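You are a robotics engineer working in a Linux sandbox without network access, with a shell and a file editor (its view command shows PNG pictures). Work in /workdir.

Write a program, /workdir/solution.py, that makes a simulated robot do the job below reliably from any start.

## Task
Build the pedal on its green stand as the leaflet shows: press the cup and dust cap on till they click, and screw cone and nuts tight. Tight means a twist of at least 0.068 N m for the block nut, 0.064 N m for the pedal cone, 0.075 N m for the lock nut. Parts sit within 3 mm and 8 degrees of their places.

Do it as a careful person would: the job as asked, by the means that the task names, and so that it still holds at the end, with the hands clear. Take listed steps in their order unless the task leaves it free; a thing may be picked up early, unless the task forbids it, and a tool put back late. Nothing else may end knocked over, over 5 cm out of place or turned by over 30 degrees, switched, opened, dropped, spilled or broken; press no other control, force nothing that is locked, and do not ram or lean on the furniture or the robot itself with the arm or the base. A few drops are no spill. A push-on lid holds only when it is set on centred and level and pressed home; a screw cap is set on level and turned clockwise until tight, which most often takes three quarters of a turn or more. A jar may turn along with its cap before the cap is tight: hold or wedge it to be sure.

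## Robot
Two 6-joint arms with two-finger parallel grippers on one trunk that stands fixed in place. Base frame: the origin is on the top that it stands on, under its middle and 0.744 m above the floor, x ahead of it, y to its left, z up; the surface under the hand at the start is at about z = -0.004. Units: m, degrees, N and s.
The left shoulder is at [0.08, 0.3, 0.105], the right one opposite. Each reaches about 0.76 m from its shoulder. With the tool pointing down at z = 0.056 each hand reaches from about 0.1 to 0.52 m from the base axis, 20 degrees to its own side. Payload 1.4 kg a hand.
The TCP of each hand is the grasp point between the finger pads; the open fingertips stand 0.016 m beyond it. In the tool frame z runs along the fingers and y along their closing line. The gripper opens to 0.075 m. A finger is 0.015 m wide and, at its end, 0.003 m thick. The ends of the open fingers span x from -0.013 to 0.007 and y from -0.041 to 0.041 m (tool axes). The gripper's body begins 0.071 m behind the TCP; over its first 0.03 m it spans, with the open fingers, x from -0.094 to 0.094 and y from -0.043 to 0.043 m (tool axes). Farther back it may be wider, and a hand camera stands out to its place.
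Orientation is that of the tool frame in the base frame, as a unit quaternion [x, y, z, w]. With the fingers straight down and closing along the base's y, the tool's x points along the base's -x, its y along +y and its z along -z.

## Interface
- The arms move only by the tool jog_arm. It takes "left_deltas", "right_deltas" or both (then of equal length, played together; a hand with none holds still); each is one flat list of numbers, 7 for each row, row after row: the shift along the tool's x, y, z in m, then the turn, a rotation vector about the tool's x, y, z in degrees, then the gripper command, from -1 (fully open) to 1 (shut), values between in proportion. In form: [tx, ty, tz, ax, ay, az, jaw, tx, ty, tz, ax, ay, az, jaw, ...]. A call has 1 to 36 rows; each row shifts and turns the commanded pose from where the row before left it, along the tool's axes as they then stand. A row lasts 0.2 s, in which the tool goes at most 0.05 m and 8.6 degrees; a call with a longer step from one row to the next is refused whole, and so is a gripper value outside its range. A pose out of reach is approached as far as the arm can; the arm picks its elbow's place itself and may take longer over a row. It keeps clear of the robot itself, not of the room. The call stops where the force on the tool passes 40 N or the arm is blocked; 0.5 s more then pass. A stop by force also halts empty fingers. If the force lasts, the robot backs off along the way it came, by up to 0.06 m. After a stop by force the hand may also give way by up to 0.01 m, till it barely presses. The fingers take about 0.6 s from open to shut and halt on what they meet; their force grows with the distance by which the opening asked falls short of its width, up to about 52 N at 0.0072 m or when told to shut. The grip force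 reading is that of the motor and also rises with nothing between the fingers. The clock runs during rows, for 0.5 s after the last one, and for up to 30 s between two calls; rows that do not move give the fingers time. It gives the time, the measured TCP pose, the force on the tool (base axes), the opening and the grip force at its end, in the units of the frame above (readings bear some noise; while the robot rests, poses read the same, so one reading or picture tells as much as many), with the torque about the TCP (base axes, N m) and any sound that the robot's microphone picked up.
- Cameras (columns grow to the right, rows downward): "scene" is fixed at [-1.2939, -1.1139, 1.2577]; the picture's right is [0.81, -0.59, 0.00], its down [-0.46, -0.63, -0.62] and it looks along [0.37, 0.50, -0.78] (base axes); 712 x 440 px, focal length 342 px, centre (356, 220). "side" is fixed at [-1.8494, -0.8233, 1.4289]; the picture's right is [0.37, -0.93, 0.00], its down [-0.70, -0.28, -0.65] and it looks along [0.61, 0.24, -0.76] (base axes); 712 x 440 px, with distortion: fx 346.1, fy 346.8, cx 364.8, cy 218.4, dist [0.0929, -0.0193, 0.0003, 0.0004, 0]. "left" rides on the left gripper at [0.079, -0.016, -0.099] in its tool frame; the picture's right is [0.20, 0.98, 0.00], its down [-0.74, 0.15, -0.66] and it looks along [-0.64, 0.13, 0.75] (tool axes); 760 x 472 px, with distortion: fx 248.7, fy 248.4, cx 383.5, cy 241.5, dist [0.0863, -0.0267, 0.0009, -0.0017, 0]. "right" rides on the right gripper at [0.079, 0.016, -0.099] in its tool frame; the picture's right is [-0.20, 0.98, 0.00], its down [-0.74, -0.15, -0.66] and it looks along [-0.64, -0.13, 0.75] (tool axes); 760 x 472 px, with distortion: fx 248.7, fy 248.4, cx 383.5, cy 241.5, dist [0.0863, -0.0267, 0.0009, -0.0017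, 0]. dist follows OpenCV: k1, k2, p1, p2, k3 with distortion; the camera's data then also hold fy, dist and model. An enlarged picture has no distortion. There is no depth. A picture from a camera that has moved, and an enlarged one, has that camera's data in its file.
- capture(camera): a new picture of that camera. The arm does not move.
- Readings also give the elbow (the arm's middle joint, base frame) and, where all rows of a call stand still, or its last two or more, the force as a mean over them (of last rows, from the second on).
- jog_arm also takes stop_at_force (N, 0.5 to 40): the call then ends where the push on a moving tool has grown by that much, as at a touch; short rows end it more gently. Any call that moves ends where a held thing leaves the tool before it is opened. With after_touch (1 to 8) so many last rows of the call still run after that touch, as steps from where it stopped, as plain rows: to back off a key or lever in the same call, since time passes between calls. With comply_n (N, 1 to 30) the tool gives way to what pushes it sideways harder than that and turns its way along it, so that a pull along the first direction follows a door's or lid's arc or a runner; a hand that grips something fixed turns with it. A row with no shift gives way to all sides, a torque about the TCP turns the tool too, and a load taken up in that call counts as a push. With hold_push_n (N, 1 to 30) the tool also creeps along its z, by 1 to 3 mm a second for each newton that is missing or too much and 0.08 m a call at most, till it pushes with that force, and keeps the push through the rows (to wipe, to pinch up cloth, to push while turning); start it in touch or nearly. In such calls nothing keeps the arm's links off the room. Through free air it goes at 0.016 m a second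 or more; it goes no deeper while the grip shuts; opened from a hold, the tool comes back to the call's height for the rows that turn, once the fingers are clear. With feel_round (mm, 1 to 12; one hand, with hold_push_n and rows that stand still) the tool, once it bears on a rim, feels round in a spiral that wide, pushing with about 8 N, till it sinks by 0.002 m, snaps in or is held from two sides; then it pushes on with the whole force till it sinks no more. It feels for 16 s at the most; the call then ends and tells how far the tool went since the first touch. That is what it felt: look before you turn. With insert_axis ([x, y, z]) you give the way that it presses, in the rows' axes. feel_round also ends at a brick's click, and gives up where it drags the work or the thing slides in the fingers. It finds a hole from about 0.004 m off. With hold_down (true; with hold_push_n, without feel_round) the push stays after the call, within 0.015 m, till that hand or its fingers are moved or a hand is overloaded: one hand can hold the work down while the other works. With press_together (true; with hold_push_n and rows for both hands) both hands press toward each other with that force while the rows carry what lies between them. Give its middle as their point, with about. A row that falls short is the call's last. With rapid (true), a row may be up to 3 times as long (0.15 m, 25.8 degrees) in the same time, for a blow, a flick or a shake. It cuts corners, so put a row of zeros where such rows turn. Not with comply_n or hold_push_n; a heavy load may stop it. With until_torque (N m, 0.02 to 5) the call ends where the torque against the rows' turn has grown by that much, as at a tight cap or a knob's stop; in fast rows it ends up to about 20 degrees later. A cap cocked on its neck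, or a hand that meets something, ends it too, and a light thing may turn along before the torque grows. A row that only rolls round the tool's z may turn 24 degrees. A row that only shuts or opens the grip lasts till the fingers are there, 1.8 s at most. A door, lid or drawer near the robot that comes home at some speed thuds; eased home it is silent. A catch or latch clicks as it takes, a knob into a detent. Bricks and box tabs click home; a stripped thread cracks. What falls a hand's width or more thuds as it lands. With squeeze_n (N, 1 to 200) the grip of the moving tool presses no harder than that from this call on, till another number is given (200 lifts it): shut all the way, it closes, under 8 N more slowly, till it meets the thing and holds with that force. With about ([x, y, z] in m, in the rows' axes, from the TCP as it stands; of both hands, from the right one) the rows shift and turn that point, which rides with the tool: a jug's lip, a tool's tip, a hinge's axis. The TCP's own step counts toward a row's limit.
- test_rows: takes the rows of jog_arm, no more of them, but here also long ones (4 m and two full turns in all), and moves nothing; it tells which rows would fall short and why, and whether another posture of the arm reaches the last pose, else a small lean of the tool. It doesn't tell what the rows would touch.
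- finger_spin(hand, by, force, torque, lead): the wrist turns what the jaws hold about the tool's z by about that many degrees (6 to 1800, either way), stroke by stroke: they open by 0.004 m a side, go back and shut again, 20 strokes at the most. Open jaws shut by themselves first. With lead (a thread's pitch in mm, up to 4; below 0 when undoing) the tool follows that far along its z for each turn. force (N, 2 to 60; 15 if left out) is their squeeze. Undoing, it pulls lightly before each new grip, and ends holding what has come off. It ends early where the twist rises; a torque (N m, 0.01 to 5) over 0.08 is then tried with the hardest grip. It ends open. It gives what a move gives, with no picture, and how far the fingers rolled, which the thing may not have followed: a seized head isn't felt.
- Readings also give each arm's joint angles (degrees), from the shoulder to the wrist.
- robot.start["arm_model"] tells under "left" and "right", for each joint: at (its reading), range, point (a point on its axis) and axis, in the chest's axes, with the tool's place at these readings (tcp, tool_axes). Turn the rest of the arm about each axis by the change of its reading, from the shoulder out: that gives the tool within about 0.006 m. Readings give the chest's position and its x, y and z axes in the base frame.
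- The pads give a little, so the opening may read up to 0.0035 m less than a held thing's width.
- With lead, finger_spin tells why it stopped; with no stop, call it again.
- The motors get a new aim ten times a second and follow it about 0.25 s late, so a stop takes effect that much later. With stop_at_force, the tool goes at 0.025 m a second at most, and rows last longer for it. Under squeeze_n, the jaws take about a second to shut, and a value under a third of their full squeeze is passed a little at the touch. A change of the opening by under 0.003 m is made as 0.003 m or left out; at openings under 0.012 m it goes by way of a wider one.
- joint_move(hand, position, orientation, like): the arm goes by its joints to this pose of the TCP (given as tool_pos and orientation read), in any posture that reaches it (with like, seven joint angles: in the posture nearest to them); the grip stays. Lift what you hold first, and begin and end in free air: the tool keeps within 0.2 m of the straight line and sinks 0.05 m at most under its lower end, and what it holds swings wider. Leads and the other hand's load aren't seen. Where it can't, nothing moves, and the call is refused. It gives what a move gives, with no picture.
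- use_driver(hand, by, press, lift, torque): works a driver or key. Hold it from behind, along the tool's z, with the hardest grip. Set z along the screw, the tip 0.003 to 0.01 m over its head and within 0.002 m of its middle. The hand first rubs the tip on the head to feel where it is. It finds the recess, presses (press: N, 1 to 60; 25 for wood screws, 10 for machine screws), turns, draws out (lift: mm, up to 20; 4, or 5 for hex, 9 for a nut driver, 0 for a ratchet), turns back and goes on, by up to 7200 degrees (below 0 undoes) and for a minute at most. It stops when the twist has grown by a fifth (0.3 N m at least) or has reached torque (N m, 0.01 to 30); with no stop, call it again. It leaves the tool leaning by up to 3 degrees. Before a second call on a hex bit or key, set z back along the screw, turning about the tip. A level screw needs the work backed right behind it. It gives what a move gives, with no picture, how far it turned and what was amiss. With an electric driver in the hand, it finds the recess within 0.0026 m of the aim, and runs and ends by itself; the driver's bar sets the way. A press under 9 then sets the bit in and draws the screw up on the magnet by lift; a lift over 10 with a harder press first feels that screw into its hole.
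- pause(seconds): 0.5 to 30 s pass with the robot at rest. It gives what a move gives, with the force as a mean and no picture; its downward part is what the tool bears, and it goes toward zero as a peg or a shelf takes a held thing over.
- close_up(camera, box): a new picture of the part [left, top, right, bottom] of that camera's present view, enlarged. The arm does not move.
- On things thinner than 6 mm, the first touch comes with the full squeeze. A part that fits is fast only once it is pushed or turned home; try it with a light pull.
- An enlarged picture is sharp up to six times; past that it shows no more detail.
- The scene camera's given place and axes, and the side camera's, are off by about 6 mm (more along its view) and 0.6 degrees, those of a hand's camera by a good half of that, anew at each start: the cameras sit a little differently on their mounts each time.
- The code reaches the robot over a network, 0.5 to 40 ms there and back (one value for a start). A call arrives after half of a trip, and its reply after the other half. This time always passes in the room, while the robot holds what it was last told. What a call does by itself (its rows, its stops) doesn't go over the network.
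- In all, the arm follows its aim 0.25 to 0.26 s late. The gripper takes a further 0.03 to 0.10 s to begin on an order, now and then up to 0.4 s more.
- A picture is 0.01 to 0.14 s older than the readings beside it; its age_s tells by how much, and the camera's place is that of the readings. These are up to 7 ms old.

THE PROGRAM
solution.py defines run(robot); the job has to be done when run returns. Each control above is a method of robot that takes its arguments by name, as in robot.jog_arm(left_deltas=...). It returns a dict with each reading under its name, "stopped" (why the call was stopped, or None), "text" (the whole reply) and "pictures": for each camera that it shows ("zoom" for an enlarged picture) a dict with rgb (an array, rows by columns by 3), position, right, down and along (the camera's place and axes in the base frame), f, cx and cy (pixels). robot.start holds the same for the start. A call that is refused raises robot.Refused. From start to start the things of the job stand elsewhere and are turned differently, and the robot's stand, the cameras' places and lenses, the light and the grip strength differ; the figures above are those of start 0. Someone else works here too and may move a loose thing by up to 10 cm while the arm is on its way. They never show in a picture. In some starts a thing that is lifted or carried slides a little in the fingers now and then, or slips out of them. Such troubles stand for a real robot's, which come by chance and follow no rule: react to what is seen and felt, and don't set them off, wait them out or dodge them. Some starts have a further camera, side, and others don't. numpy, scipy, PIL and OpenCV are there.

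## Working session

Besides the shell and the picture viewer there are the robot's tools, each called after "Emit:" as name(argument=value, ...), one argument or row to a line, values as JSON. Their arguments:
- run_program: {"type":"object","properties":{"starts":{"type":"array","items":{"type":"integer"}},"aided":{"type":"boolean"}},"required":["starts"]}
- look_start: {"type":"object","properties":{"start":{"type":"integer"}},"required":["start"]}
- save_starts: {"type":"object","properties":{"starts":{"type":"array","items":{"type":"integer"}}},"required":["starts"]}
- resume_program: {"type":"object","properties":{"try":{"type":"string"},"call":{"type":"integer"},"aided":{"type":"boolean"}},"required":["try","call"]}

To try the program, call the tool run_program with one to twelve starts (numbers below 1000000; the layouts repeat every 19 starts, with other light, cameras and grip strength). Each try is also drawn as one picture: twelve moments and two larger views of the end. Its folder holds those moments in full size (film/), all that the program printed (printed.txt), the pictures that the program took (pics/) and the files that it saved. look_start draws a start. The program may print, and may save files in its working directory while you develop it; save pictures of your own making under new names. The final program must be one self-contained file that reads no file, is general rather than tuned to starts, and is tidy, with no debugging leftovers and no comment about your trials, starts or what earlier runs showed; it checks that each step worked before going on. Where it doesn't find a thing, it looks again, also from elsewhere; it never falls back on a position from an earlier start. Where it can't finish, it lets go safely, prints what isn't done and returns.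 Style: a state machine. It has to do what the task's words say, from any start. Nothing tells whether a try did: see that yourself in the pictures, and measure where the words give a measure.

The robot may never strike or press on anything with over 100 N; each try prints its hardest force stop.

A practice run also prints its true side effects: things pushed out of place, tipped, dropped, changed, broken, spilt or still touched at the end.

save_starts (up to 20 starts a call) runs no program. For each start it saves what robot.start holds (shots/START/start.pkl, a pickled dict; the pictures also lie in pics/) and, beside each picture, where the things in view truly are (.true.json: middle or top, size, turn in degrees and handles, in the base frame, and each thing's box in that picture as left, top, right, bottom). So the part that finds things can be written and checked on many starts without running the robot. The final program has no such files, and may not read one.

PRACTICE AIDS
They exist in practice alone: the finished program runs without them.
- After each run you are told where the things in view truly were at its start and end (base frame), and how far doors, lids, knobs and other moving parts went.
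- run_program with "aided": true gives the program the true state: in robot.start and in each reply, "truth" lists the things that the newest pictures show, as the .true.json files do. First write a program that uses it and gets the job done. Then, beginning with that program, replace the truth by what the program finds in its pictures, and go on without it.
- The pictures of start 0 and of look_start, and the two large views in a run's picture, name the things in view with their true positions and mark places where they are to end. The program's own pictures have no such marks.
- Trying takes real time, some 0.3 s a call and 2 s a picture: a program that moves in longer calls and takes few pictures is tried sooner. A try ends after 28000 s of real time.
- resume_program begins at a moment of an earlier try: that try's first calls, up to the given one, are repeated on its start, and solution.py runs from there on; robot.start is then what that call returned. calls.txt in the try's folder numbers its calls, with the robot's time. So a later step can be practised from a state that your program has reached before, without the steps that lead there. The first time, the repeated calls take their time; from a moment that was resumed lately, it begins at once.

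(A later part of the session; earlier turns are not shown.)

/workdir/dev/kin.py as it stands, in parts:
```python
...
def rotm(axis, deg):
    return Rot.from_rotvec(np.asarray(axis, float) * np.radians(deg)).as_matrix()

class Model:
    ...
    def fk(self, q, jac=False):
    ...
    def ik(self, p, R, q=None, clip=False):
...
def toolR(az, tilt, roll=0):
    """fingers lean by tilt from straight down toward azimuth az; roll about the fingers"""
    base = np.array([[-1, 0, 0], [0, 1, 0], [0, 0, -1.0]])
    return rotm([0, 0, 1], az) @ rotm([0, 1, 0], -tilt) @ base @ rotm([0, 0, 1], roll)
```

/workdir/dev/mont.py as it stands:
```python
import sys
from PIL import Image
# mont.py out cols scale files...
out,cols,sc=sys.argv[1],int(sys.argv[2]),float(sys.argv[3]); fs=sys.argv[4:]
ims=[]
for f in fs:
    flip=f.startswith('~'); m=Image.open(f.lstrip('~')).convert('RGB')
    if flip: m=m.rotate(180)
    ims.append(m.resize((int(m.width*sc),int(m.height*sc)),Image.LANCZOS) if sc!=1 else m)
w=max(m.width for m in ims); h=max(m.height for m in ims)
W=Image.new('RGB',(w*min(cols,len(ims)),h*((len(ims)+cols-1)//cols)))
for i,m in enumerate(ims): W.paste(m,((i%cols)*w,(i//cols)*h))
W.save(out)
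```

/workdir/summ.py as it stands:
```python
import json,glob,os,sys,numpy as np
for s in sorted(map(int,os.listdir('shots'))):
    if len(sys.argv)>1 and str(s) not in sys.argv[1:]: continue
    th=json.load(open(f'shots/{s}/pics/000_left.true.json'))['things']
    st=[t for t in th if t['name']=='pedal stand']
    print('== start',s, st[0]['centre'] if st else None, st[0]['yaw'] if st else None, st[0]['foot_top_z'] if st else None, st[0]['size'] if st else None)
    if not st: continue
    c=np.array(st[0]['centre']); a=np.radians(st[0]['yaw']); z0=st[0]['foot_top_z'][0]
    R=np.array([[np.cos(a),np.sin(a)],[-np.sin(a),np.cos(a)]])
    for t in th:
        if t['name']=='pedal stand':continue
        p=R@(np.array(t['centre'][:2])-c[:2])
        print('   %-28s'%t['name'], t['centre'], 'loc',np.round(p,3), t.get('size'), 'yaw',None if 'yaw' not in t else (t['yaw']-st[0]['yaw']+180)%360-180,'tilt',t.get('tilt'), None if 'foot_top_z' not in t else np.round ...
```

View /workdir/pics/m.png

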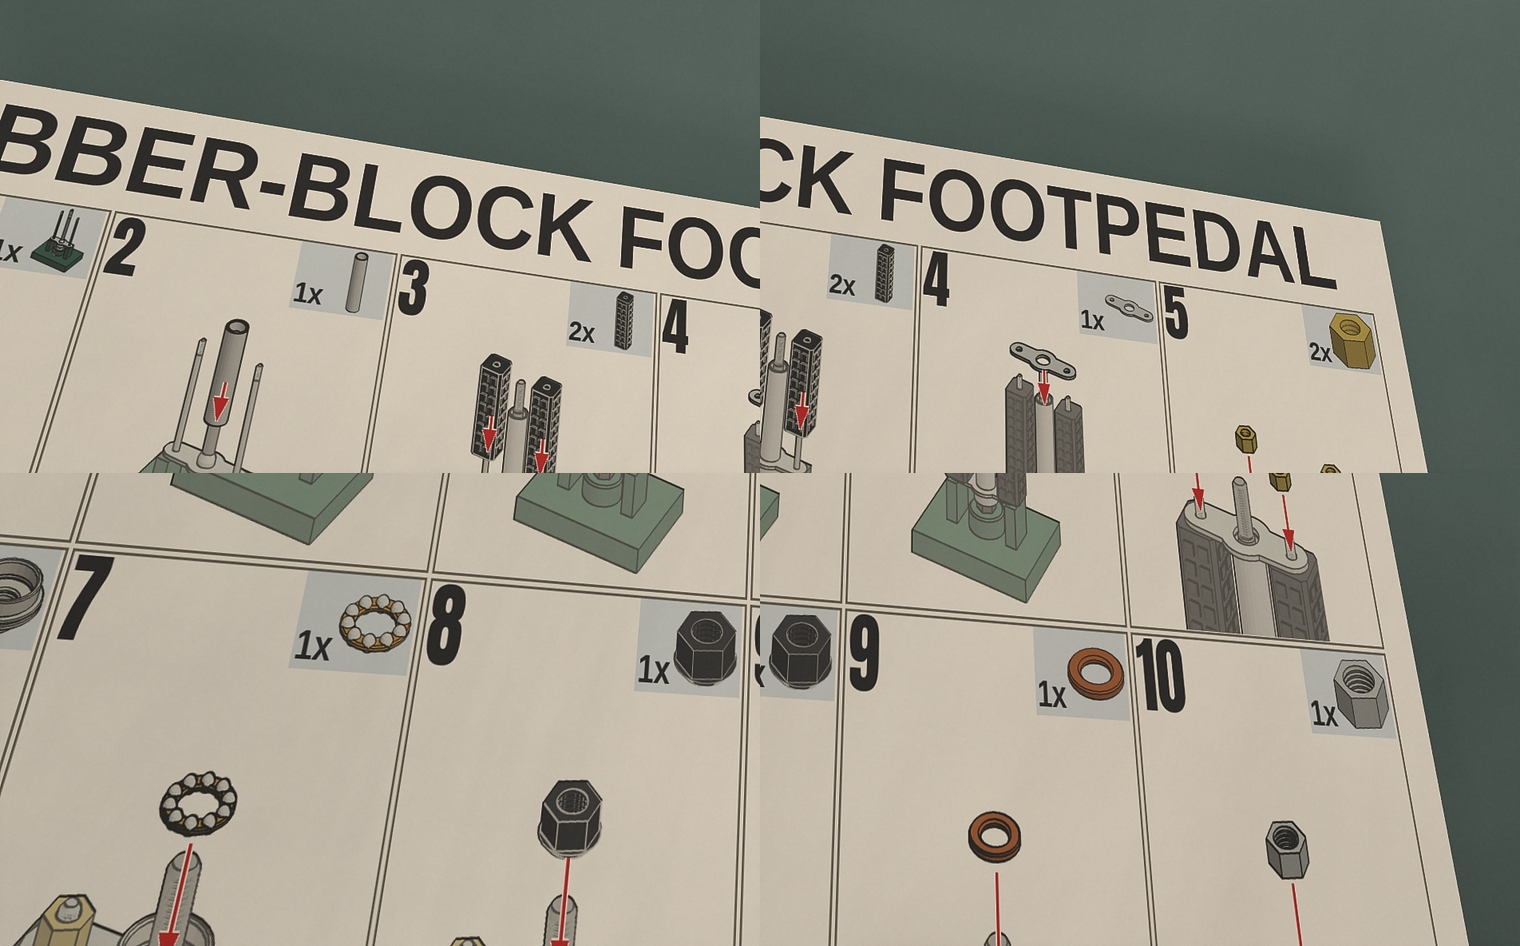

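View /workdir/pics/m2.png

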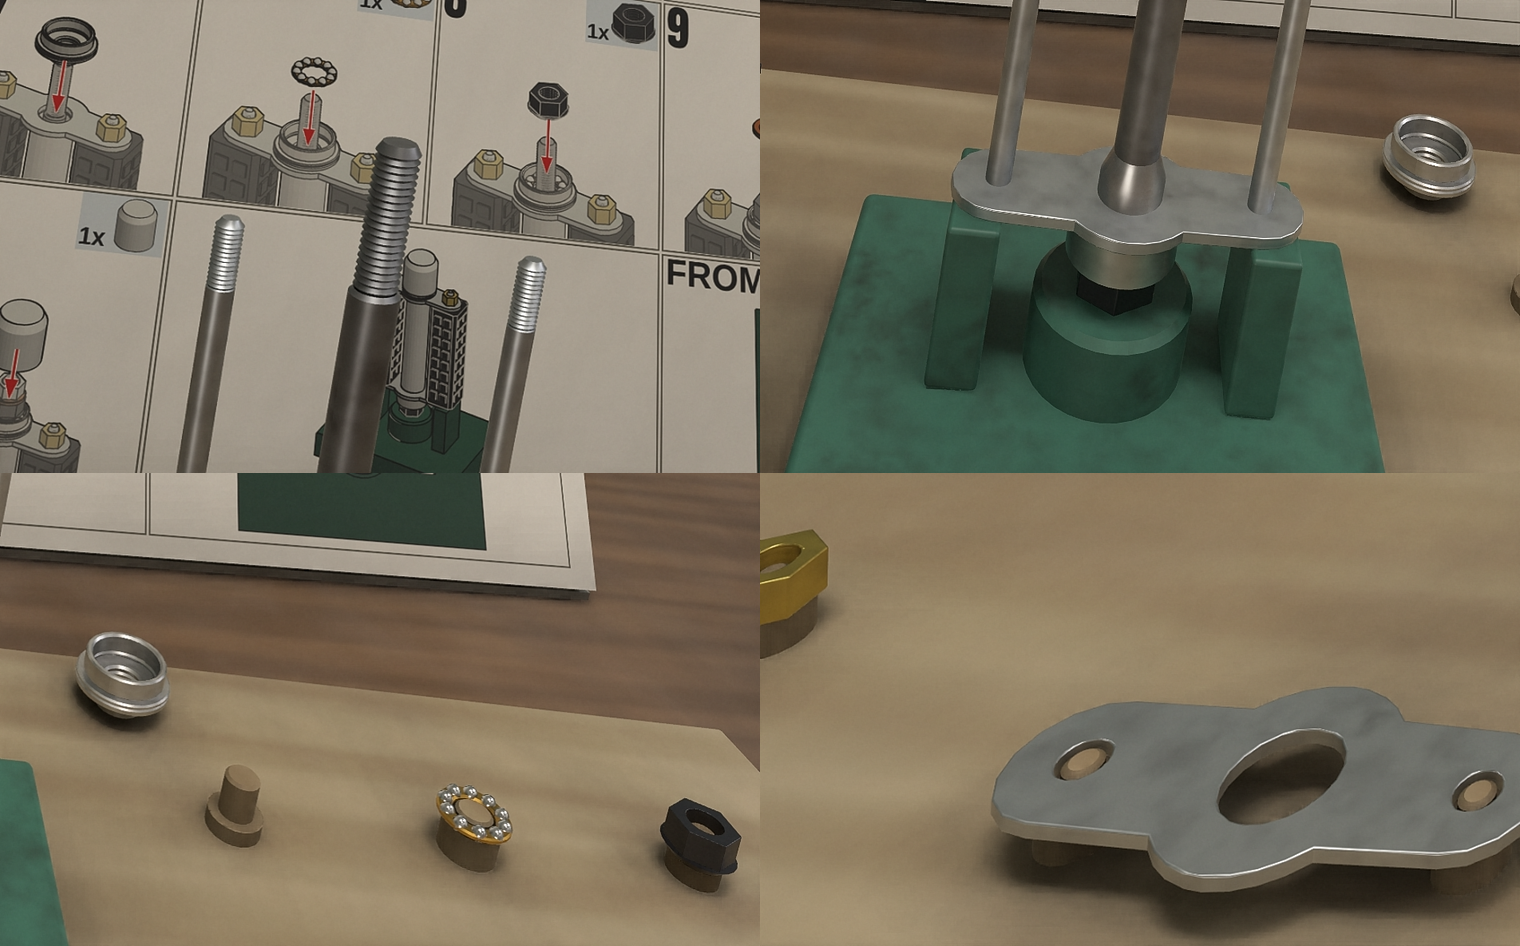

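```bash
cd /workdir
python3 - <<'E'
import pickle,os,numpy as np
for s in sorted(map(int,os.listdir('shots'))):
    d=pickle.load(open(f'shots/{s}/start.pkl','rb'))
    p=d['pictures']
    print(s,d['chest position'],d['arm_model']['left']['point'][0],d['left_tool_pos'],d['right_tool_pos'],p['left']['f'],p['left']['cx'],p['left']['cy'],p['left'].get('dist'),p['left']['rgb'].shape,[(c,np.round(p[c]['position'],2).tolist(),p[c]['f']) for c in p if c in('scene','side')])
E
cat > dev/exp1.py <<'E'
import time,pickle
def quat(R): return [float(v) for v in Rot.from_matrix(R).as_quat()]
def run(robot):
    M=Model(robot.start,'left'); log=[]
    p=np.array([0.36,0.30,0.18]); R=toolR(0,30)
    r=robot.joint_move(hand='left',position=p.tolist(),orientation=quat(R))
    st={'p':p,'R':R}
    q0,_=M.ik(p,R)
    def show(tag,r,qc,t):
        q=np.array(r['left_joint angles'])[M.IDX]
        log.append((tag,qc.copy(),{k:v for k,v in r.items() if k not in('pictures','truth','text')}))
        print(tag,'t=%.2f'%r['clock'],'real %.2f'%t,'dq',np.round(q-q0,1),'err',np.round(q-qc,1),'perr',np.round(1e3*(np.array(r['left_tool_pos'])-st['p']),1),r['left_wrist_force'])
    def go(qc,tag,n=1):
        p1,R1=M.fk(qc)
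        d=st['R'].T@(p1-st['p']); w=np.degrees(Rot.from_matrix(st['R'].T@R1).as_rotvec())
        t=time.time()
        r=robot.jog_arm(left_deltas=[*d.tolist(),*w.tolist(),-1]+[0,0,0,0,0,0,-1]*(n-1))
        st['p'],st['R']=p1,R1
        show(tag,r,qc,time.time()-t)
    show('jm',r,q0,0)
    for i in range(2):
        t=time.time(); r=robot.pause(seconds=2); show('pause',r,q0,time.time()-t)
    for i in range(3): go(q0,'zero')
    go(q0,'zero36',36)
    for j,step in ((0,0.3),(1,0.3),(2,0.3),(3,1),(4,1),(5,1)):
        for k in (1,2,3,4,5,4,3,2,1,0,-1,-2,0):
            q=q0.copy(); q[j]+=k*step
            go(q,'j%d %+.1f'%(j,k*step))
    pickle.dump(log,open('log.pkl','wb'))
    print('\n'*5+' '*2000)
E
cat dev/kin.py dev/exp1.py > solution.py
```

```text
0 [-0.0, -0.0003, 0.105] [0.06, 0.3, -0.0409] [0.3974, 0.2934, 0.1202] [0.2928, -0.3738, 0.1264] 248.7 383.5 241.5 [ 0.0863 -0.0267  0.0009 -0.0017  0.    ] (472, 760, 3) [('scene', [-1.29, -1.11, 1.26], 341.8), ('side', [-1.85, -0.82, 1.43], 346.1)]
1 [-0.0, -0.0, 0.1052] [0.06, 0.3, -0.0409] [0.3981, 0.2939, 0.1182] [0.306, -0.2936, 0.1263] 248.7 383.5 241.5 [ 0.0863 -0.0267  0.0009 -0.0017  0.    ] (472, 760, 3) [('scene', [-1.18, -1.3, 1.15], 457.2), ('side', [-2.06, -0.47, 1.3], 379.0)]
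2 [0.0001, 0.0001, 0.1051] [0.06, 0.3, -0.0409] [0.3977, 0.2932, 0.1113] [0.3061, -0.2944, 0.1259] 248.7 383.5 241.5 [ 0.0863 -0.0267  0.0009 -0.0017  0.    ] (472, 760, 3) [('scene', [-2.08, -0.53, 1.25], 413.6), ('side', [-1.23, -1.37, 1.06], 410.4)]
4 [-0.0, 0.0001, 0.1049] [0.06, 0.3, -0.0409] [0.398, 0.2928, 0.1162] [0.3979, -0.2935, 0.1243] 248.7 383.5 241.5 [ 0.0863 -0.0267  0.0009 -0.0017  0.    ] (472, 760, 3) [('scene', [-0.75, 0.63, 1.09], 432.5), ('side', [-0.88, -1.32, 1.5], 235.1)]
5 [-0.0, 0.0, 0.105] [0.06, 0.3, -0.0409] [0.3979, 0.2937, 0.1192] [0.305, -0.2945, 0.1261] 248.7 383.5 241.5 [ 0.0863 -0.0267  0.0009 -0.0017  0.    ] (472, 760, 3) [('scene', [-0.38, 0.97, 1.28], 430.2), ('side', [-1.36, -1.26, 1.09], 306.0)]
6 [0.0, -0.0, 0.105] [0.06, 0.3, -0.0409] [0.3987, 0.2939, 0.1254] [0.3973, -0.2944, 0.1246] 248.7 383.5 241.5 [ 0.0863 -0.0267  0.0009 -0.0017  0.    ] (472, 760, 3) [('scene', [-0.73, -0.01, 1.52], 422.5), ('side', [0.58, -0.02, 1.52], 320.7)]
7 [-0.0, 0.0001, 0.1049] [0.06, 0.3, -0.0409] [0.3972, 0.2937, 0.1185] [0.3056, -0.2938, 0.1266] 248.7 383.5 241.5 [ 0.0863 -0.0267  0.0009 -0.0017  0.    ] (472, 760, 3) [('scene', [-1.81, -1.08, 0.54], 436.2), ('side', [-1.45, -0.69, 1.39], 242.1)]
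8 [0.0001, 0.0001, 0.1049] [0.06, 0.3, -0.0409] [0.3968, 0.294, 0.1121] [0.3078, -0.294, 0.1789] 248.7 383.5 241.5 [ 0.0863 -0.0267  0.0009 -0.0017  0.    ] (472, 760, 3) [('scene', [0.39, 0.98, 1.56], 456.0), ('side', [-0.97, -0.52, 1.56], 416.4)]
10 [0.0002, 0.0001, 0.105] [0.06, 0.3, -0.0409] [0.3978, 0.2941, 0.1194] [0.3053, -0.2938, 0.1265] 248.7 383.5 241.5 [ 0.0863 -0.0267  0.0009 -0.0017  0.    ] (472, 760, 3) [('scene', [-1.8, -0.62, 1.54], 369.3), ('side', [-0.63, 0.81, 1.3], 399.2)]
11 [-0.0001, -0.0001, 0.105] [0.06, 0.3, -0.0409] [0.3967, 0.2935, 0.1168] [0.3983, -0.2938, 0.1241] 248.7 383.5 241.5 [ 0.0863 -0.0267  0.0009 -0.0017  0.    ] (472, 760, 3) [('scene', [-0.63, 0.43, 1.31], 452.7), ('side', [0.36, -1.62, 1.45], 410.9)]
14 [-0.0001, 0.0001, 0.105] [0.06, 0.3, -0.0409] [0.3978, 0.2936, 0.125] [0.3081, -0.2952, 0.1795] 248.7 383.5 241.5 [ 0.0863 -0.0267  0.0009 -0.0017  0.    ] (472, 760, 3) [('scene', [-1.2, -0.81, 1.47], 402.0), ('side', [-2.05, -0.07, 1.4], 348.5)]
15 [-0.0001, -0.0, 0.1051] [0.06, 0.3, -0.0409] [0.3976, 0.294, 0.1362] [0.3082, -0.2945, 0.1788] 248.7 383.5 241.5 [ 0.0863 -0.0267  0.0009 -0.0017  0.    ] (472, 760, 3) [('scene', [-0.29, 0.93, 1.25], 435.3), ('side', [-1.87, -0.72, 1.48], 338.1)]
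16 [-0.0001, 0.0001, 0.1051] [0.06, 0.3, -0.0409] [0.3969, 0.2944, 0.1176] [0.398, -0.2942, 0.1246] 248.7 383.5 241.5 [ 0.0863 -0.0267  0.0009 -0.0017  0.    ] (472, 760, 3) [('scene', [-0.8, 0.6, 1.08], 423.9), ('side', [-0.04, -2.0, 1.08], 438.8)]
18 [0.0, -0.0, 0.1051] [0.06, 0.3, -0.0409] [0.397, 0.2935, 0.1159] [0.398, -0.2937, 0.1241] 248.7 383.5 241.5 [ 0.0863 -0.0267  0.0009 -0.0017  0.    ] (472, 760, 3) [('scene', [-0.77, 0.55, 1.12], 432.6), ('side', [-1.34, -1.3, 1.12], 329.0)]
19 [0.0001, 0.0, 0.1049] [0.06, 0.3, -0.0409] [0.3978, 0.2934, 0.1261] [0.2926, -0.3737, 0.1265] 248.7 383.5 241.5 [ 0.0863 -0.0267  0.0009 -0.0017  0.    ] (472, 760, 3) [('scene', [-2.05, -0.41, 1.3], 397.5), ('side', [-1.0, -0.97, 1.53], 336.6)]
```

Emit:
run_program(
  starts=[6],
  aided=true,
)

```text
start 6: the program ran to its end; ended at 74 s after 85 calls; force stops 0; side effects: none; picture: runs/004_start6/film.png
truly, at the start (base frame, m): chrome barrel middle [0.431, 0.17, 0.046], turned -95.0 degrees; tread block middle [0.362, 0.144, 0.046], turned -4.0 degrees; tread block middle [0.223, 0.311, 0.008], turned -94.0 degrees; end plate middle [0.339, 0.213, 0.016], turned -95.0 degrees; ball cage middle [0.408, -0.114, 0.016], turned -95.0 degrees; block nut middle [0.371, 0.3, 0.015], turned -95.0 degrees; block nut middle [0.322, 0.304, 0.015], turned -95.0 degrees; pedal cup middle [0.456, -0.037, 0.013], turned 5.0 degrees; pedal cone middle [0.403, -0.174, 0.015], turned -95.0 degrees; dust cap middle [0.335, -0.215, 0.019], turned 175.0 degrees; pedal stand middle [0.372, 0.06, 0.088], turned -95.0 degrees; rubber-block footpedal board middle [0.372, 0.06, 0.007], turned -95.0 degrees; green work shorts middle [0.439, 0.572, 0.027], its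 own corners (two of the hem, then the upper outer ends) [[0.453, 0.617, -0.005], [0.324, 0.618, -0.005], [0.316, 0.514, -0.001], [0.462, 0.477, -0.004]], the middle of its top edge [0.362, 0.558, -0.005], 18% lying open; leaflet middle [0.635, -0.035, 0.126], turned -90.0 degrees
truly, at the end (base frame, m): chrome barrel middle [0.431, 0.17, 0.046], turned -95.0 degrees; tread block middle [0.362, 0.144, 0.046], turned -4.0 degrees; tread block middle [0.223, 0.311, 0.008], turned -94.0 degrees; end plate middle [0.339, 0.213, 0.016], turned -95.0 degrees; ball cage middle [0.408, -0.114, 0.016], turned -95.0 degrees; block nut middle [0.371, 0.3, 0.015], turned -95.0 degrees; block nut middle [0.322, 0.304, 0.015], turned -95.0 degrees; pedal cup middle [0.456, -0.037, 0.013], turned 5.0 degrees; pedal cone middle [0.403, -0.174, 0.015], turned -95.0 degrees; dust cap middle [0.335, -0.215, 0.019], turned 175.0 degrees; pedal stand middle [0.372, 0.06, 0.088], turned -95.0 degrees; rubber-block footpedal board middle [0.372, 0.06, 0.007], turned -95.0 degrees; green work shorts middle [0.439, 0.572, 0.027], its own corners (two of the hem, then the upper outer ends) [[0.453, 0.617, -0.005], [0.324, 0.618, -0.005], [0.316, 0.514, -0.001], [0.462, 0.477, -0.004]], the middle of its top edge [0.362, 0.558, -0.005], 18% lying open; leaflet middle [0.635, -0.035, 0.126], turned -90.0 degrees
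  0.7] err [-0.2  0.3  0.4 -0.5 -0.5  0.7] perr [ 0.9 -0.9 -3.3] [-0.8, -1.4, -0.8]
j5 -1.0 t=72.90 real 0.49 dq [-0.1  0.3  0.4 -0.5 -0.4 -0.1] err [-0.1  0.3  0.4 -0.5 -0.4  0.9] perr [ 0.8 -1.5 -3.3] [-0.4, 0.4, -1.6]
j5 -2.0 t=73.60 real 0.50 dq [-0.2  0.3  0.4 -0.5 -0.5 -1.4] err [-0.2  0.3  0.4 -0.5 -0.5  0.6] perr [ 1.1 -0.6 -3.4] [0.4, -0.7, -0.9]
j5 +0.0 t=74.40 real 0.55 dq [-0.1  0.3  0.5 -0.5 -0.4 -1.1] err [-0.1  0.3  0.5 -0.5 -0.4 -1.1] perr [ 0.9  0.2 -3.5] [1.6, 0.6, -0.2]
```

```bash
cd /workdir; sed 's/  */ /g; s/\[ /[/g' runs/004_start6/printed.txt | sed -E 's/err \[[^]]*\] perr/p/' | head -86
```

```text
jm t=1.20 real 0.00 dq [0.3 0.1 -1. 2.6 -0.7 0.8] p [-6.8 -4.2 1.6] [2.4, -0.4, 4.1]
pause t=3.70 real 1.61 dq [0.3 0.1 -0.8 1. -0.6 0.7] p [-1.3 -4.2 2.4] [1.9, -2.0, 2.8]
pause t=6.20 real 1.59 dq [0.3 0.1 -0.8 1. -0.6 0.7] p [-1.3 -4.2 2.4] [2.1, -1.8, 3.4]
zero t=7.00 real 0.70 dq [0.3 0.1 -0.8 1. -0.6 0.7] p [-1.3 -4.2 2.4] [1.9, -1.2, 3.6]
zero t=7.70 real 0.50 dq [0.3 0.1 -0.8 1. -0.6 0.7] p [-1.3 -4.2 2.4] [2.4, -1.4, 2.7]
zero t=8.50 real 0.48 dq [0.3 0.1 -0.8 1. -0.6 0.7] p [-1.3 -4.2 2.4] [1.8, -1.5, 3.0]
zero36 t=16.20 real 4.76 dq [0.3 0.1 -0.8 1. -0.6 0.7] p [-1.3 -4.2 2.4] [1.1, -1.9, 3.0]
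j0 +0.3 t=16.90 real 0.66 dq [0.4 0.1 -0.7 0.9 -0.5 0.7] p [-1. -2.8 2.4] [3.0, 0.6, 2.9]
j0 +0.6 t=17.70 real 0.48 dq [0.5 0.1 -0.7 0.9 -0.5 0.5] p [-1.1 -1.4 2.3] [2.4, -0.3, 3.3]
j0 +0.9 t=18.40 real 0.56 dq [0.6 0.1 -0.7 0.9 -0.4 0.6] p [-1.1 0.1 2.2] [3.2, -0.6, 3.7]
j0 +1.2 t=19.20 real 0.57 dq [0.6 0.1 -0.7 0.9 -0.5 0.5] p [-1. 1.6 2.3] [1.2, 1.1, 3.1]
j0 +1.5 t=19.90 real 0.59 dq [0.9 0.1 -0.7 0.9 -0.4 0.4] p [-1. 1.9 2.2] [1.7, 2.0, 2.6]
j0 +1.2 t=20.70 real 0.52 dq [0.8 0.1 -0.7 0.9 -0.5 0.4] p [-1. 0.3 2.2] [2.4, 0.3, 3.4]
j0 +0.9 t=21.40 real 0.58 dq [0.7 0.1 -0.7 0.7 -0.4 0.4] p [-0.2 -0.7 2.5] [3.4, 0.1, 4.1]
j0 +0.6 t=22.10 real 0.66 dq [0.6 0.1 -0.7 0.7 -0.4 0.4] p [-0.1 -1.8 2.6] [3.7, -0.5, 3.7]
j0 +0.3 t=22.90 real 0.51 dq [0.6 0.1 -0.7 0.7 -0.3 0.4] p [-0.2 -3. 2.7] [0.8, -1.3, 0.8]
j0 +0.0 t=23.60 real 0.46 dq [0.5 0.1 -0.7 0.7 -0.3 0.4] p [-0.5 -3.6 2.6] [1.7, -1.7, 1.7]
j0 -0.3 t=24.40 real 0.45 dq [0.1 0.1 -0.7 0.8 -0.3 0.4] p [-0.3 -3.5 2.6] [1.0, -1.9, 1.4]
j0 -0.6 t=25.10 real 0.51 dq [-0.2 0.1 -0.7 0.7 -0.3 0.4] p [-0.3 -3.4 2.6] [2.8, -1.5, 3.4]
j0 +0.0 t=25.90 real 0.52 dq [-0. 0.1 -0.7 0.7 -0.3 0.4] p [-0.2 -1. 2.6] [0.7, 0.0, 0.9]
j1 +0.3 t=26.60 real 0.51 dq [-0. 0.1 -0.7 0.7 -0.3 0.4] p [-0.5 -1.2 4.1] [2.5, 0.9, 3.4]
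j1 +0.6 t=27.30 real 0.64 dq [-0. 0.2 -0.8 0.7 -0.3 0.4] p [-0.6 -1.3 5.6] [0.4, 0.7, 3.5]
j1 +0.9 t=28.10 real 0.50 dq [-0. 0.2 -0.8 0.7 -0.3 0.4] p [-0.8 -1.3 7.2] [-0.2, 1.4, 4.1]
j1 +1.2 t=28.80 real 0.48 dq [-0. 0.8 -0.9 0.7 -0.3 0.4] p [-0.6 -1.2 5.9] [1.6, 0.3, 3.2]
j1 +1.5 t=29.60 real 0.49 dq [-0. 0.8 -0.7 0.7 -0.3 0.4] p [-1.3 -1.2 6.6] [-0.3, 0.3, 2.1]
j1 +1.2 t=30.30 real 0.48 dq [-0. 0.8 -0.7 0.7 -0.3 0.4] p [-0.8 -0.8 4.8] [0.5, -0.4, 1.8]
j1 +0.9 t=31.00 real 0.44 dq [-0. 0.8 -0.7 0.7 -0.3 0.4] p [-0.5 -0.9 3.3] [-0.1, 0.1, 0.7]
j1 +0.6 t=31.80 real 0.49 dq [-0.1 0.8 -0.6 0.6 -0.3 0.4] p [-0.3 -0.7 1.6] [2.7, -0.4, 3.4]
j1 +0.3 t=32.50 real 0.66 dq [-0. 0.8 -0.6 0.6 -0.3 0.4] p [0. -1.2 0.3] [1.2, 0.9, 1.0]
j1 +0.0 t=33.30 real 0.55 dq [-0. 0.7 -0.5 0.5 -0.3 0.4] p [0.4 -0.9 -1.1] [4.5, 0.5, 2.7]
j1 -0.3 t=34.00 real 0.55 dq [-0.1 0.6 -0.5 0.5 -0.3 0.4] p [0.6 -0.7 -2.2] [3.0, -0.5, 1.6]
j1 -0.6 t=34.80 real 0.55 dq [-0. 0.5 -0.5 0.5 -0.3 0.4] p [0.9 -1. -3.5] [2.5, 0.1, 0.8]
j1 +0.0 t=35.50 real 0.55 dq [-0.1 0.6 -0.5 0.5 -0.3 0.4] p [0.3 -0.7 -0.6] [4.9, 0.3, 3.0]
j2 +0.3 t=36.20 real 0.54 dq [-0.1 0.6 -0.5 0.6 -0.3 0.4] p [1.3 -0.8 1.2] [4.4, -0.6, 4.8]
j2 +0.6 t=37.00 real 0.49 dq [-0.1 0.3 0.2 0.5 -0.3 0.3] p [-0.2 -0.3 0. ] [5.3, 0.0, 3.8]
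j2 +0.9 t=37.70 real 0.61 dq [-0.1 0.3 0.3 0.5 -0.3 0.3] p [0.6 -0.4 1.3] [4.5, -1.1, 4.5]
j2 +1.2 t=38.50 real 0.49 dq [-0. 0.3 0.4 0.5 -0.2 0.3] p [0.8 -1.1 1.8] [5.2, 0.3, 4.3]
j2 +1.5 t=39.20 real 0.47 dq [-0. 0.4 0.4 0.6 -0.2 0.3] p [1.8 -1. 3.6] [2.6, 1.0, 2.5]
j2 +1.2 t=40.00 real 0.49 dq [-0. 0.3 0.4 0.5 -0.2 0.3] p [0.8 -1. 1.8] [3.5, 1.2, 3.4]
j2 +0.9 t=40.70 real 0.47 dq [-0. 0.3 0.4 0.6 -0.2 0.3] p [-0.2 -1. 0.3] [1.5, 0.3, 0.8]
j2 +0.6 t=41.40 real 0.47 dq [-0. 0.3 0.4 0.6 -0.2 0.3] p [-1.3 -0.9 -1.4] [-1.7, 0.5, -1.5]
j2 +0.3 t=42.20 real 0.47 dq [-0.1 0.3 0.4 0.6 -0.2 0.3] p [-2.2 -0.6 -3.2] [1.2, -0.5, 0.3]
j2 +0.0 t=42.90 real 0.57 dq [-0. 0.3 0.4 0.6 -0.2 0.3] p [-3.2 -1. -4.8] [-3.1, 0.6, -3.2]
j2 -0.3 t=43.70 real 0.45 dq [-0. 0.3 0.4 0.6 -0.2 0.3] p [-4.2 -0.9 -6.6] [-1.4, 0.0, -2.0]
j2 -0.6 t=44.40 real 0.47 dq [-0. 0.3 0.4 0.6 -0.2 0.3] p [-5.1 -0.9 -8.2] [-2.8, -0.6, -4.7]
j2 +0.0 t=45.10 real 0.47 dq [-0. 0.3 0.4 0.6 -0.2 0.3] p [-3.2 -0.9 -4.8] [-0.6, 0.6, -2.4]
j3 +1.0 t=45.90 real 0.49 dq [-0.1 0.3 0.4 0.6 -0.2 0.3] p [0.7 -0.6 -3.5] [-0.6, 0.1, -3.6]
j3 +2.0 t=46.70 real 0.53 dq [-0.2 0.3 0.4 1. -0.2 0.3] p [3.1 0. -2.7] [-0.9, -0.5, -3.1]
j3 +3.0 t=47.50 real 0.44 dq [-0.1 0.3 0.4 2.1 -0.3 0.3] p [3. -0.3 -2.6] [-2.2, -0.3, -3.6]
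j3 +4.0 t=48.20 real 0.61 dq [-0.1 0.3 0.4 3.3 -0.2 0.3] p [2.2 -0.2 -2.9] [-1.6, 0.0, -4.3]
j3 +5.0 t=49.00 real 0.52 dq [-0.1 0.3 0.5 3.9 -0.2 0.3] p [3.2 -0.6 -2.7] [1.1, 0.5, -2.0]
j3 +4.0 t=49.80 real 0.46 dq [-0.1 0.3 0.4 4.2 -0.3 0.3] p [-1.5 -0.4 -3.9] [-0.4, -0.1, -2.4]
j3 +3.0 t=50.50 real 0.45 dq [-0. 0.3 0.4 4.2 -0.2 0.3] p [-5.4 -0.7 -5. ] [-1.6, 0.5, -1.9]
j3 +2.0 t=51.30 real 0.45 dq [-0.1 0.3 0.4 3.2 -0.2 0.3] p [-5.5 -0.4 -5.3] [-0.3, -0.1, -1.0]
j3 +1.0 t=52.00 real 0.45 dq [-0. 0.3 0.4 2.4 -0.2 0.3] p [-6.5 -1. -5.5] [-2.2, 0.8, -3.6]
j3 +0.0 t=52.80 real 0.43 dq [-0. 0.3 0.4 1.3 -0.2 0.3] p [-5.9 -0.9 -5.6] [-1.9, -0.7, -2.8]
j3 -1.0 t=53.50 real 0.60 dq [-0. 0.3 0.4 0.4 -0.2 0.3] p [-6.4 -0.6 -5.9] [-1.6, 1.0, -1.9]
j3 -2.0 t=54.20 real 0.48 dq [-0.1 0.3 0.5 -0.8 -0.2 0.3] p [-5.9 -0.6 -6. ] [-0.2, -0.2, -1.2]
j3 +0.0 t=55.00 real 0.44 dq [-0. 0.3 0.4 -0.9 -0.2 0.3] p [2.6 -0.9 -2.8] [-0.1, -0.2, -2.0]
j4 +1.0 t=55.70 real 0.46 dq [-0.1 0.3 0.5 -0.7 0.1 0.3] p [1.8 -2.5 -3.2] [2.0, 0.8, -1.1]
j4 +2.0 t=56.50 real 0.46 dq [-0.2 0.3 0.4 -0.5 1. 0.3] p [1.5 -2.4 -3.4] [-2.0, -0.4, -3.2]
j4 +3.0 t=57.20 real 0.44 dq [-0.1 0.3 0.4 -0.5 2. 0.3] p [1.3 -2.4 -3.4] [-1.2, 0.2, -2.6]
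j4 +4.0 t=58.00 real 0.43 dq [-0. 0.3 0.4 -0.5 3.2 0.3] p [1.2 -2.8 -3.4] [0.1, 0.3, -2.2]
j4 +5.0 t=58.70 real 0.65 dq [-0.1 0.3 0.4 -0.5 4. 0.3] p [1.2 -2.9 -3.4] [-2.2, -0.3, -3.5]
j4 +4.0 t=59.40 real 0.54 dq [-0. 0.3 0.4 -0.4 4. 0.3] p [1. -0.2 -3.2] [-0.5, -0.5, -3.5]
j4 +3.0 t=60.20 real 0.55 dq [-0. 0.3 0.4 -0.4 3.8 0.3] p [0.9 2.4 -3. ] [-2.3, -0.2, -3.5]
j4 +2.0 t=60.90 real 0.52 dq [-0. 0.3 0.4 -0.5 2.9 0.3] p [1.1 2.2 -3.3] [1.2, -0.4, -0.8]
j4 +1.0 t=61.70 real 0.50 dq [-0. 0.3 0.4 -0.4 1.9 0.3] p [0.9 2.8 -3.3] [-1.4, 0.5, -2.4]
j4 +0.0 t=62.40 real 0.50 dq [-0. 0.3 0.4 -0.5 1.1 0.3] p [1.1 2.9 -3.4] [1.1, 1.4, -1.1]
j4 -1.0 t=63.20 real 0.57 dq [-0.1 0.3 0.4 -0.5 -0.1 0.3] p [1.1 2.6 -3.6] [-0.5, -0.1, -1.0]
j4 -2.0 t=64.00 real 0.64 dq [-0. 0.3 0.5 -0.5 -1.1 0.3] p [1.2 2.7 -3.4] [1.2, 0.9, 0.2]
j4 +0.0 t=64.70 real 0.53 dq [-0.1 0.3 0.4 -0.5 -0.9 0.3] p [1. -2.3 -3.2] [0.6, 0.1, -1.8]
j5 +1.0 t=65.50 real 0.49 dq [-0.1 0.3 0.4 -0.5 -0.6 0.4] p [0.9 -0.8 -3.6] [0.7, 0.0, -0.6]
j5 +2.0 t=66.20 real 0.50 dq [-0. 0.3 0.5 -0.5 -0.6 1.1] p [1. -0.5 -3.4] [0.9, 0.3, 0.8]
j5 +3.0 t=67.00 real 0.54 dq [-0. 0.3 0.5 -0.5 -0.6 2. ] p [1. -0.9 -3.4] [1.2, 0.9, -0.2]
j5 +4.0 t=67.70 real 0.50 dq [-0.1 0.3 0.4 -0.5 -0.6 2.9] p [1. -0.4 -3.5] [0.0, 0.2, 0.0]
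j5 +5.0 t=68.40 real 0.54 dq [-0. 0.3 0.4 -0.5 -0.4 4.2] p [0.9 -0.9 -3.4] [1.1, 0.8, -0.8]
j5 +4.0 t=69.20 real 0.63 dq [-0. 0.3 0.5 -0.5 -0.4 4.3] p [0.9 -1.3 -3.4] [1.3, -0.2, -0.3]
j5 +3.0 t=69.90 real 0.47 dq [-0. 0.3 0.4 -0.5 -0.4 3.8] p [1.1 -1.8 -3.2] [0.7, 0.0, -1.6]
j5 +2.0 t=70.70 real 0.45 dq [-0.1 0.3 0.4 -0.5 -0.4 3. ] p [1.1 -1.6 -3.5] [0.2, 1.2, -0.6]
j5 +1.0 t=71.40 real 0.45 dq [-0. 0.3 0.4 -0.5 -0.4 2.1] p [1. -1.9 -3.5] [-0.2, 0.1, -1.6]
j5 +0.0 t=72.20 real 0.48 dq [-0.2 0.3 0.4 -0.5 -0.5 0.7] p [0.9 -0.9 -3.3] [-0.8, -1.4, -0.8]
j5 -1.0 t=72.90 real 0.49 dq [-0.1 0.3 0.4 -0.5 -0.4 -0.1] p [0.8 -1.5 -3.3] [-0.4, 0.4, -1.6]
j5 -2.0 t=73.60 real 0.50 dq [-0.2 0.3 0.4 -0.5 -0.5 -1.4] p [1.1 -0.6 -3.4] [0.4, -0.7, -0.9]
j5 +0.0 t=74.40 real 0.55 dq [-0.1 0.3 0.5 -0.5 -0.4 -1.1] p [0.9 0.2 -3.5] [1.6, 0.6, -0.2]
```

```bash
cd /workdir/dev; cat > an1.py <<'E'
import pickle
from kin import *
np.set_printoptions(precision=4,suppress=True,linewidth=160)
d=pickle.load(open('../shots/6/start.pkl','rb'))
M=Model(d,'left')
L=pickle.load(open('../runs/004_start6/log.pkl','rb'))[1:]
E=[];T=[];D=[]
for tag,qc,r in L:
    q=np.array(r['left_joint angles'])[M.IDX]
    p,R,J=M.fk(q,True)
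    T.append(J.T@np.r_[r['left_wrist_force'],r['left_ft_torque']]);E.append(np.radians(q-qc))
    D.append(np.r_[1e3*(p-r['left_tool_pos']),np.degrees(Rot.from_matrix(R@Rot.from_quat(r['left_orientation']).as_matrix().T).as_rotvec())])
E=np.array(E);T=np.array(T)
for j in range(6):
    c=np.polyfit(E[:,j],T[:,j],1); print(j,c,np.std(T[:,j]-np.polyval(c,E[:,j])))
print(np.mean(D,0),np.std(D,0))
import os
for s in (0,1,6):
  d=pickle.load(open(f'../shots/{s}/start.pkl','rb'))
  for h in('left','right'):
    M=Model(d,h); q=np.array([0,0,90,90,90,0.]);p,R,J=M.fk(q,True); print(h,p,np.degrees(Rot.from_matrix(R@toolR(0,0).T).as_rotvec()))
    if s==6: print(J)
E
python3 an1.py; python3 -c "import torch" ; python3 -c "import mujoco"; python3 -c "import matplotlib; print('mpl')"; python3 -c "import numba"; which gcc g++ cc; df -h /workdir | tail -1; python3 --version
```

```text
0 [45.1218  0.0168] 0.1934466027772778
1 [47.7924 -0.2151] 0.5156534760115535
2 [93.0075 -0.0501] 0.620717080461943
3 [-12.8382  -0.1442] 0.5693830657880898
4 [8.3434 0.0007] 0.13591248750814497
5 [ 6.8987 -0.008 ] 0.052389033865876566
[ 0.0183  0.0462  0.0772  0.0174 -0.0132  0.0069] [0.1757 0.2179 0.225  0.0592 0.0634 0.0557]
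left [0.2809 0.2997 0.1888] [0.0049 0.0092 0.0054]
right [ 0.281  -0.3004  0.1887] [-0.0016  0.0065  0.0009]
left [0.281  0.3    0.1889] [ 0.0031  0.0057 -0.    ]
right [ 0.281  -0.3     0.1889] [ 0.0063 -0.0052  0.0045]
left [0.281  0.3    0.1887] [-0.003   0.0022  0.0005]
[[-0.      0.0837 -0.1803 -0.2403 -0.      0.    ]
 [-0.221   0.     -0.     -0.      0.1663 -0.0441]
 [-0.     -0.201  -0.2009  0.044   0.      0.    ]
 [ 0.     -0.     -0.     -0.      1.      0.0001]
 [ 0.      1.      1.      1.      0.      0.0001]
 [-1.      0.      0.      0.     -0.      1.    ]]
right [ 0.281  -0.3     0.1887] [0.0008 0.005  0.005 ]
[[ 0.      0.0837 -0.1803 -0.2403  0.     -0.    ]
 [ 0.221   0.     -0.     -0.     -0.1664  0.044 ]
 [-0.     -0.201  -0.201   0.0441  0.     -0.    ]
 [ 0.     -0.0001 -0.0001 -0.0001 -1.     -0.0001]
 [ 0.      1.      1.      1.     -0.0001 -0.    ]
 [ 1.      0.     -0.      0.      0.0001 -1.    ]]
/dev/vda        252G  1.5G   80G   2% /
Python 3.13.15Traceback (most recent call last):
  File "<string>", line 1, in <module>
    import torch
ModuleNotFoundError: No module named 'torch'
Traceback (most recent call last):
  File "<string>", line 1, in <module>
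    import matplotlib; print('mpl')
    ^^^^^^^^^^^^^^^^^
ModuleNotFoundError: No module named 'matplotlib'
Traceback (most recent call last):
  File "<string>", line 1, in <module>
    import numba
ModuleNotFoundError: No module named 'numba'
which: no gcc in (/usr/local/sbin:/usr/local/bin:/usr/sbin:/usr/bin:/sbin:/bin)
which: no g++ in (/usr/local/sbin:/usr/local/bin:/usr/sbin:/usr/bin:/sbin:/bin)
which: no cc in (/usr/local/sbin:/usr/local/bin:/usr/sbin:/usr/bin:/sbin:/bin)
```

```bash
cd /workdir/dev; cat > exp2.py <<'E'
import time,pickle
from PIL import Image
def quat(R): return [float(v) for v in Rot.from_matrix(R).as_quat()]
def proj(pic,p):
    d=np.asarray(p)-pic['position']; z=d@pic['along']
    x=(d@pic['right'])/z;y=(d@pic['down'])/z; r2=np.minimum(x*x+y*y,2.5); k=1+0.0863*r2-0.0267*r2*r2
    return np.c_[pic['cx']+pic['f']*x*k, pic['cy']+pic['f']*y*k]
def run(robot):
    th=robot.start['truth']; S=[t for t in th if t['name']=='pedal stand'][0]
    S0=np.array([*S['centre'][:2],S['foot_top_z'][0]]); RS=rotm([0,0,1],S['yaw'])
    pts=np.array([[x,y,z] for x in(-.055,.055) for y in(-.04,.04) for z in(0,.02)]+[[0,0,.165]])@RS.T+S0
    log=[]; M={h:Model(robot.start,h) for h in('left','right')}; st={}; last={}
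    def jm(h,p,R):
        last['r']=robot.joint_move(hand=h,position=np.asarray(p,float).tolist(),orientation=quat(R)); st[h]=M[h].ik(np.asarray(p,float),R)[0]
    def go(h,qc,jaw=-1,hold=2):
        n=int(np.ceil(np.abs(qc-st[h]).sum()/8+1e-6)); rows=[]
        p0,R0=M[h].fk(st[h])
        for k in range(1,n+1):
            p1,R1=M[h].fk(st[h]+(qc-st[h])*k/n)
            rows+=[[*(R0.T@(p1-p0)).tolist(),*np.degrees(Rot.from_matrix(R0.T@R1).as_rotvec()).tolist(),jaw]]; p0,R0=p1,R1
        rows+=[[0,0,0,0,0,0,jaw]]*hold
        for i in range(0,len(rows),36):
            last['r']=r=robot.jog_arm(**{h+'_deltas':sum(rows[i:i+36],[])})
            if r['stopped']: print('STOP',r['stopped'])
        st[h]=qc.copy()
    def rec(tag,h,pics):
        log.append(dict(tag=tag,hand=h,qc={k:v.copy() for k,v in st.items()},r={k:v for k,v in last['r'].items() if k not in('pictures','truth','text')},pics=pics))
    def box(pic,P,m):
        uv=proj(pic,P); lo=np.maximum(uv.min(0)-m,0); hi=np.minimum(uv.max(0)+m,[760,472])
        return [int(lo[0]),int(lo[1]),int(hi[0]),int(hi[1])]
    def shot(tag,h,zooms):
        pic=robot.capture(camera=h)['pictures'][h]; pics=[pic]
        for P,m in zooms:
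            try: pics.append(robot.close_up(camera=h,box=box(pic,P,m))['pictures']['zoom'])
            except robot.Refused as e: print(tag,e)
        rec(tag,h,pics); return pic
    jm('left',[0.33,0.3,0.22],toolR(0,30)); jm('right',[0.33,-0.3,0.22],toolR(0,30))
    for h,sg in(('left',1),('right',-1)):
        home=st[h].copy()
        # fingers at several openings
        for jaw in(-1,0,0.6,1):
            go(h,home,jaw,4)
            p,R=M[h].fk(np.array(last['r'][h+'_joint angles'])[M[h].IDX]); w=last['r'][h+'_gripper_width']/2
            shot('jaw',h,[(np.array([[0,-w,.016],[0,w,.016],[0,0,-.01]])@R.T+p,25)])
        az0=np.degrees(np.arctan2(S0[1]-0.3*sg,S0[0]-0.06))
        for daz,tilt,back,side,z,roll in[(0,30,.08,0,.2,0),(30,30,.08,0,.2,0),(-30,30,.08,0,.2,0),(0,45,.1,0,.2,0),(0,15,.1,0,.2,0),(0,30,.1,.08,.2,0),(0,30,.1,-.08,.2,0),(0,30,.05,0,.24,0),(0,35,.08,0,.21,25),(0,35,.08,0,.21,-25),(50*sg,30,.06,0,.21,0),(0,30,.0,0,.2,0),(0,30,.03,0,.19,0)]:
            a=np.radians(az0+daz); f=np.array([np.cos(a),np.sin(a),0]); l=np.array([-f[1],f[0],0])
            q,m=M[h].ik(S0-back*f+side*l+[0,0,z],toolR(az0+daz,tilt,roll),st[h])
            if m<1: print('skip',h,daz,tilt,back,m); continue
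            go(h,q)
            shot('view',h,[(pts,20),(np.array([[0,0,.165],[.026,0,.14],[-.026,0,.14]])@RS.T+S0,25)])
        if h=='left':
            q0=st[h].copy(); pic=robot.capture(camera=h)['pictures'][h]; b=box(pic,pts,25)
            for j,step in((0,0.7),(1,1),(2,1),(3,1.5),(4,1.5),(5,1.5)):
                for k in(-1,-2,-3,-2,-1,0,1,0):
                    q=q0.copy(); q[j]+=k*step; go(h,q,hold=1)
                    rec('sweep%d'%j,h,[robot.close_up(camera=h,box=b)['pictures']['zoom']])
        q,m=M[h].ik(M[h].fk(st[h])[0]+[0,0,.03],toolR(az0,35),st[h]); go(h,q)
        go(h,home)
    # each other's fingers
    q,m=M['right'].ik(np.array([0.30,-0.03,0.2]),toolR(30,20),st['right']); print(m); go('right',q,jaw=0)
    q,m=M['left'].ik(np.array([0.265,0.04,0.25]),toolR(-60,45),st['left']); print(m); go('left',q)
    shot('fingers','left',[(np.array([[0.30,-0.03,0.22]]),70),(np.array([[0.30,-0.03,0.2]]),40)])
    pickle.dump(dict(log=log,truth=th),open('log.pkl','wb'))
    print('done')
E
cat kin.py exp2.py > ../solution.py
```

```text
(no output)
```

Emit:
run_program(
  starts=[6,4],
  aided=true,
)

```text
start 6: the program ran to its end; ended at 170 s after 232 calls; force stops 0; side effects: none; picture: runs/005_start6/film.png
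truly, at the start (base frame, m): chrome barrel middle [0.431, 0.17, 0.046], turned -95.0 degrees; tread block middle [0.362, 0.144, 0.046], turned -4.0 degrees; tread block middle [0.223, 0.311, 0.008], turned -94.0 degrees; end plate middle [0.339, 0.213, 0.016], turned -95.0 degrees; ball cage middle [0.408, -0.114, 0.016], turned -95.0 degrees; block nut middle [0.371, 0.3, 0.015], turned -95.0 degrees; block nut middle [0.322, 0.304, 0.015], turned -95.0 degrees; pedal cup middle [0.456, -0.037, 0.013], turned 5.0 degrees; pedal cone middle [0.403, -0.174, 0.015], turned -95.0 degrees; dust cap middle [0.335, -0.215, 0.019], turned 175.0 degrees; pedal stand middle [0.372, 0.06, 0.088], turned -95.0 degrees; rubber-block footpedal board middle [0.372, 0.06, 0.007], turned -95.0 degrees; green work shorts middle [0.439, 0.572, 0.027], its own corners (two of the hem, then the upper outer ends) [[0.453, 0.617, -0.005], [0.324, 0.618, -0.005], [0.316, 0.514, -0.001], [0.462, 0.477, -0.004]], the middle of its top edge [0.362, 0.558, -0.005], 18% lying open; leaflet middle [0.635, -0.035, 0.126], turned -90.0 degrees
truly, at the end (base frame, m): chrome barrel middle [0.431, 0.17, 0.046], turned -95.0 degrees; tread block middle [0.362, 0.144, 0.046], turned -4.0 degrees; tread block middle [0.223, 0.311, 0.008], turned -94.0 degrees; end plate middle [0.339, 0.213, 0.016], turned -95.0 degrees; ball cage middle [0.408, -0.114, 0.016], turned -95.0 degrees; copper washer middle [0.323, -0.047, 0.016], turned -95.0 degrees; block nut middle [0.371, 0.3, 0.015], turned -95.0 degrees; block nut middle [0.322, 0.304, 0.015], turned -95.0 degrees; pedal cup middle [0.456, -0.037, 0.013], turned 5.0 degrees; pedal cone middle [0.403, -0.174, 0.015], turned -95.0 degrees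; lock nut middle [0.319, -0.107, 0.015], turned -95.0 degrees; dust cap middle [0.335, -0.215, 0.019], turned 175.0 degrees; pedal stand middle [0.372, 0.06, 0.088], turned -95.0 degrees; rubber-block footpedal board middle [0.372, 0.06, 0.007], turned -95.0 degrees; leaflet middle [0.635, -0.035, 0.126], turned -90.0 degrees
skip right -50 30 0.06 -9.02255721871488
12.241460410107706
35.35931773597706
done

start 4: the program ran to its end; ended at 170 s after 236 calls; force stops 0; side effects: none; picture: runs/005_start4/film.png
truly, at the start (base frame, m): chrome barrel middle [0.353, 0.174, 0.045], turned -98.0 degrees; tread block middle [0.186, 0.045, 0.045], turned -156.0 degrees; tread block middle [0.378, 0.329, 0.045], turned 38.0 degrees; block nut middle [0.302, 0.307, 0.015], turned -98.0 degrees; pedal cup middle [0.369, -0.04, 0.012], turned -167.0 degrees; dust cap middle [0.235, -0.227, 0.006], turned 177.0 degrees; leaflet middle [0.574, 0.111, 0.126], turned -104.0 degrees; pedal stand middle [0.287, 0.067, 0.088], turned -98.0 degrees; rubber-block footpedal board middle [0.287, 0.067, 0.006], turned -98.0 degrees; green work shorts middle [0.386, 0.574, 0.027], its own corners (two of the hem, then the upper outer ends) [[0.403, 0.618, -0.005], [0.274, 0.628, -0.005], [0.26, 0.524, -0.001], [0.403, 0.478, -0.004]], the middle of its top edge [0.309, 0.565, -0.005], 18% lying open
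truly, at the end (base frame, m): chrome barrel middle [0.353, 0.174, 0.045], turned -98.0 degrees; tread block middle [0.186, 0.045, 0.045], turned -156.0 degrees; tread block middle [0.378, 0.329, 0.045], turned 38.0 degrees; end plate middle [0.264, 0.222, 0.016], turned -98.0 degrees; ball cage middle [0.313, -0.108, 0.015], turned -98.0 degrees; copper washer middle [0.232, -0.036, 0.015], turned -98.0 degrees; block nut middle [0.302, 0.307, 0.015], turned -98.0 degrees; block nut middle [0.252, 0.315, 0.015], turned -98.0 degrees; pedal cup middle [0.369, -0.04, 0.012], turned -167.0 degrees; pedal cone middle [0.304, -0.168, 0.015], turned -98.0 degrees; lock nut middle [0.223, -0.095, 0.015], turned -98.0 degrees; dust cap middle [0.235, -0.227, 0.006], turned 177.0 degrees; pedal stand middle [0.287, 0.067, 0.088], turned -98.0 degrees; rubber-block footpedal board middle [0.287, 0.067, 0.006], turned -98.0 degrees; leaflet middle [0.574, 0.111, 0.126], turned -104.0 degrees
12.24100571905933
35.34344909158784
done
```

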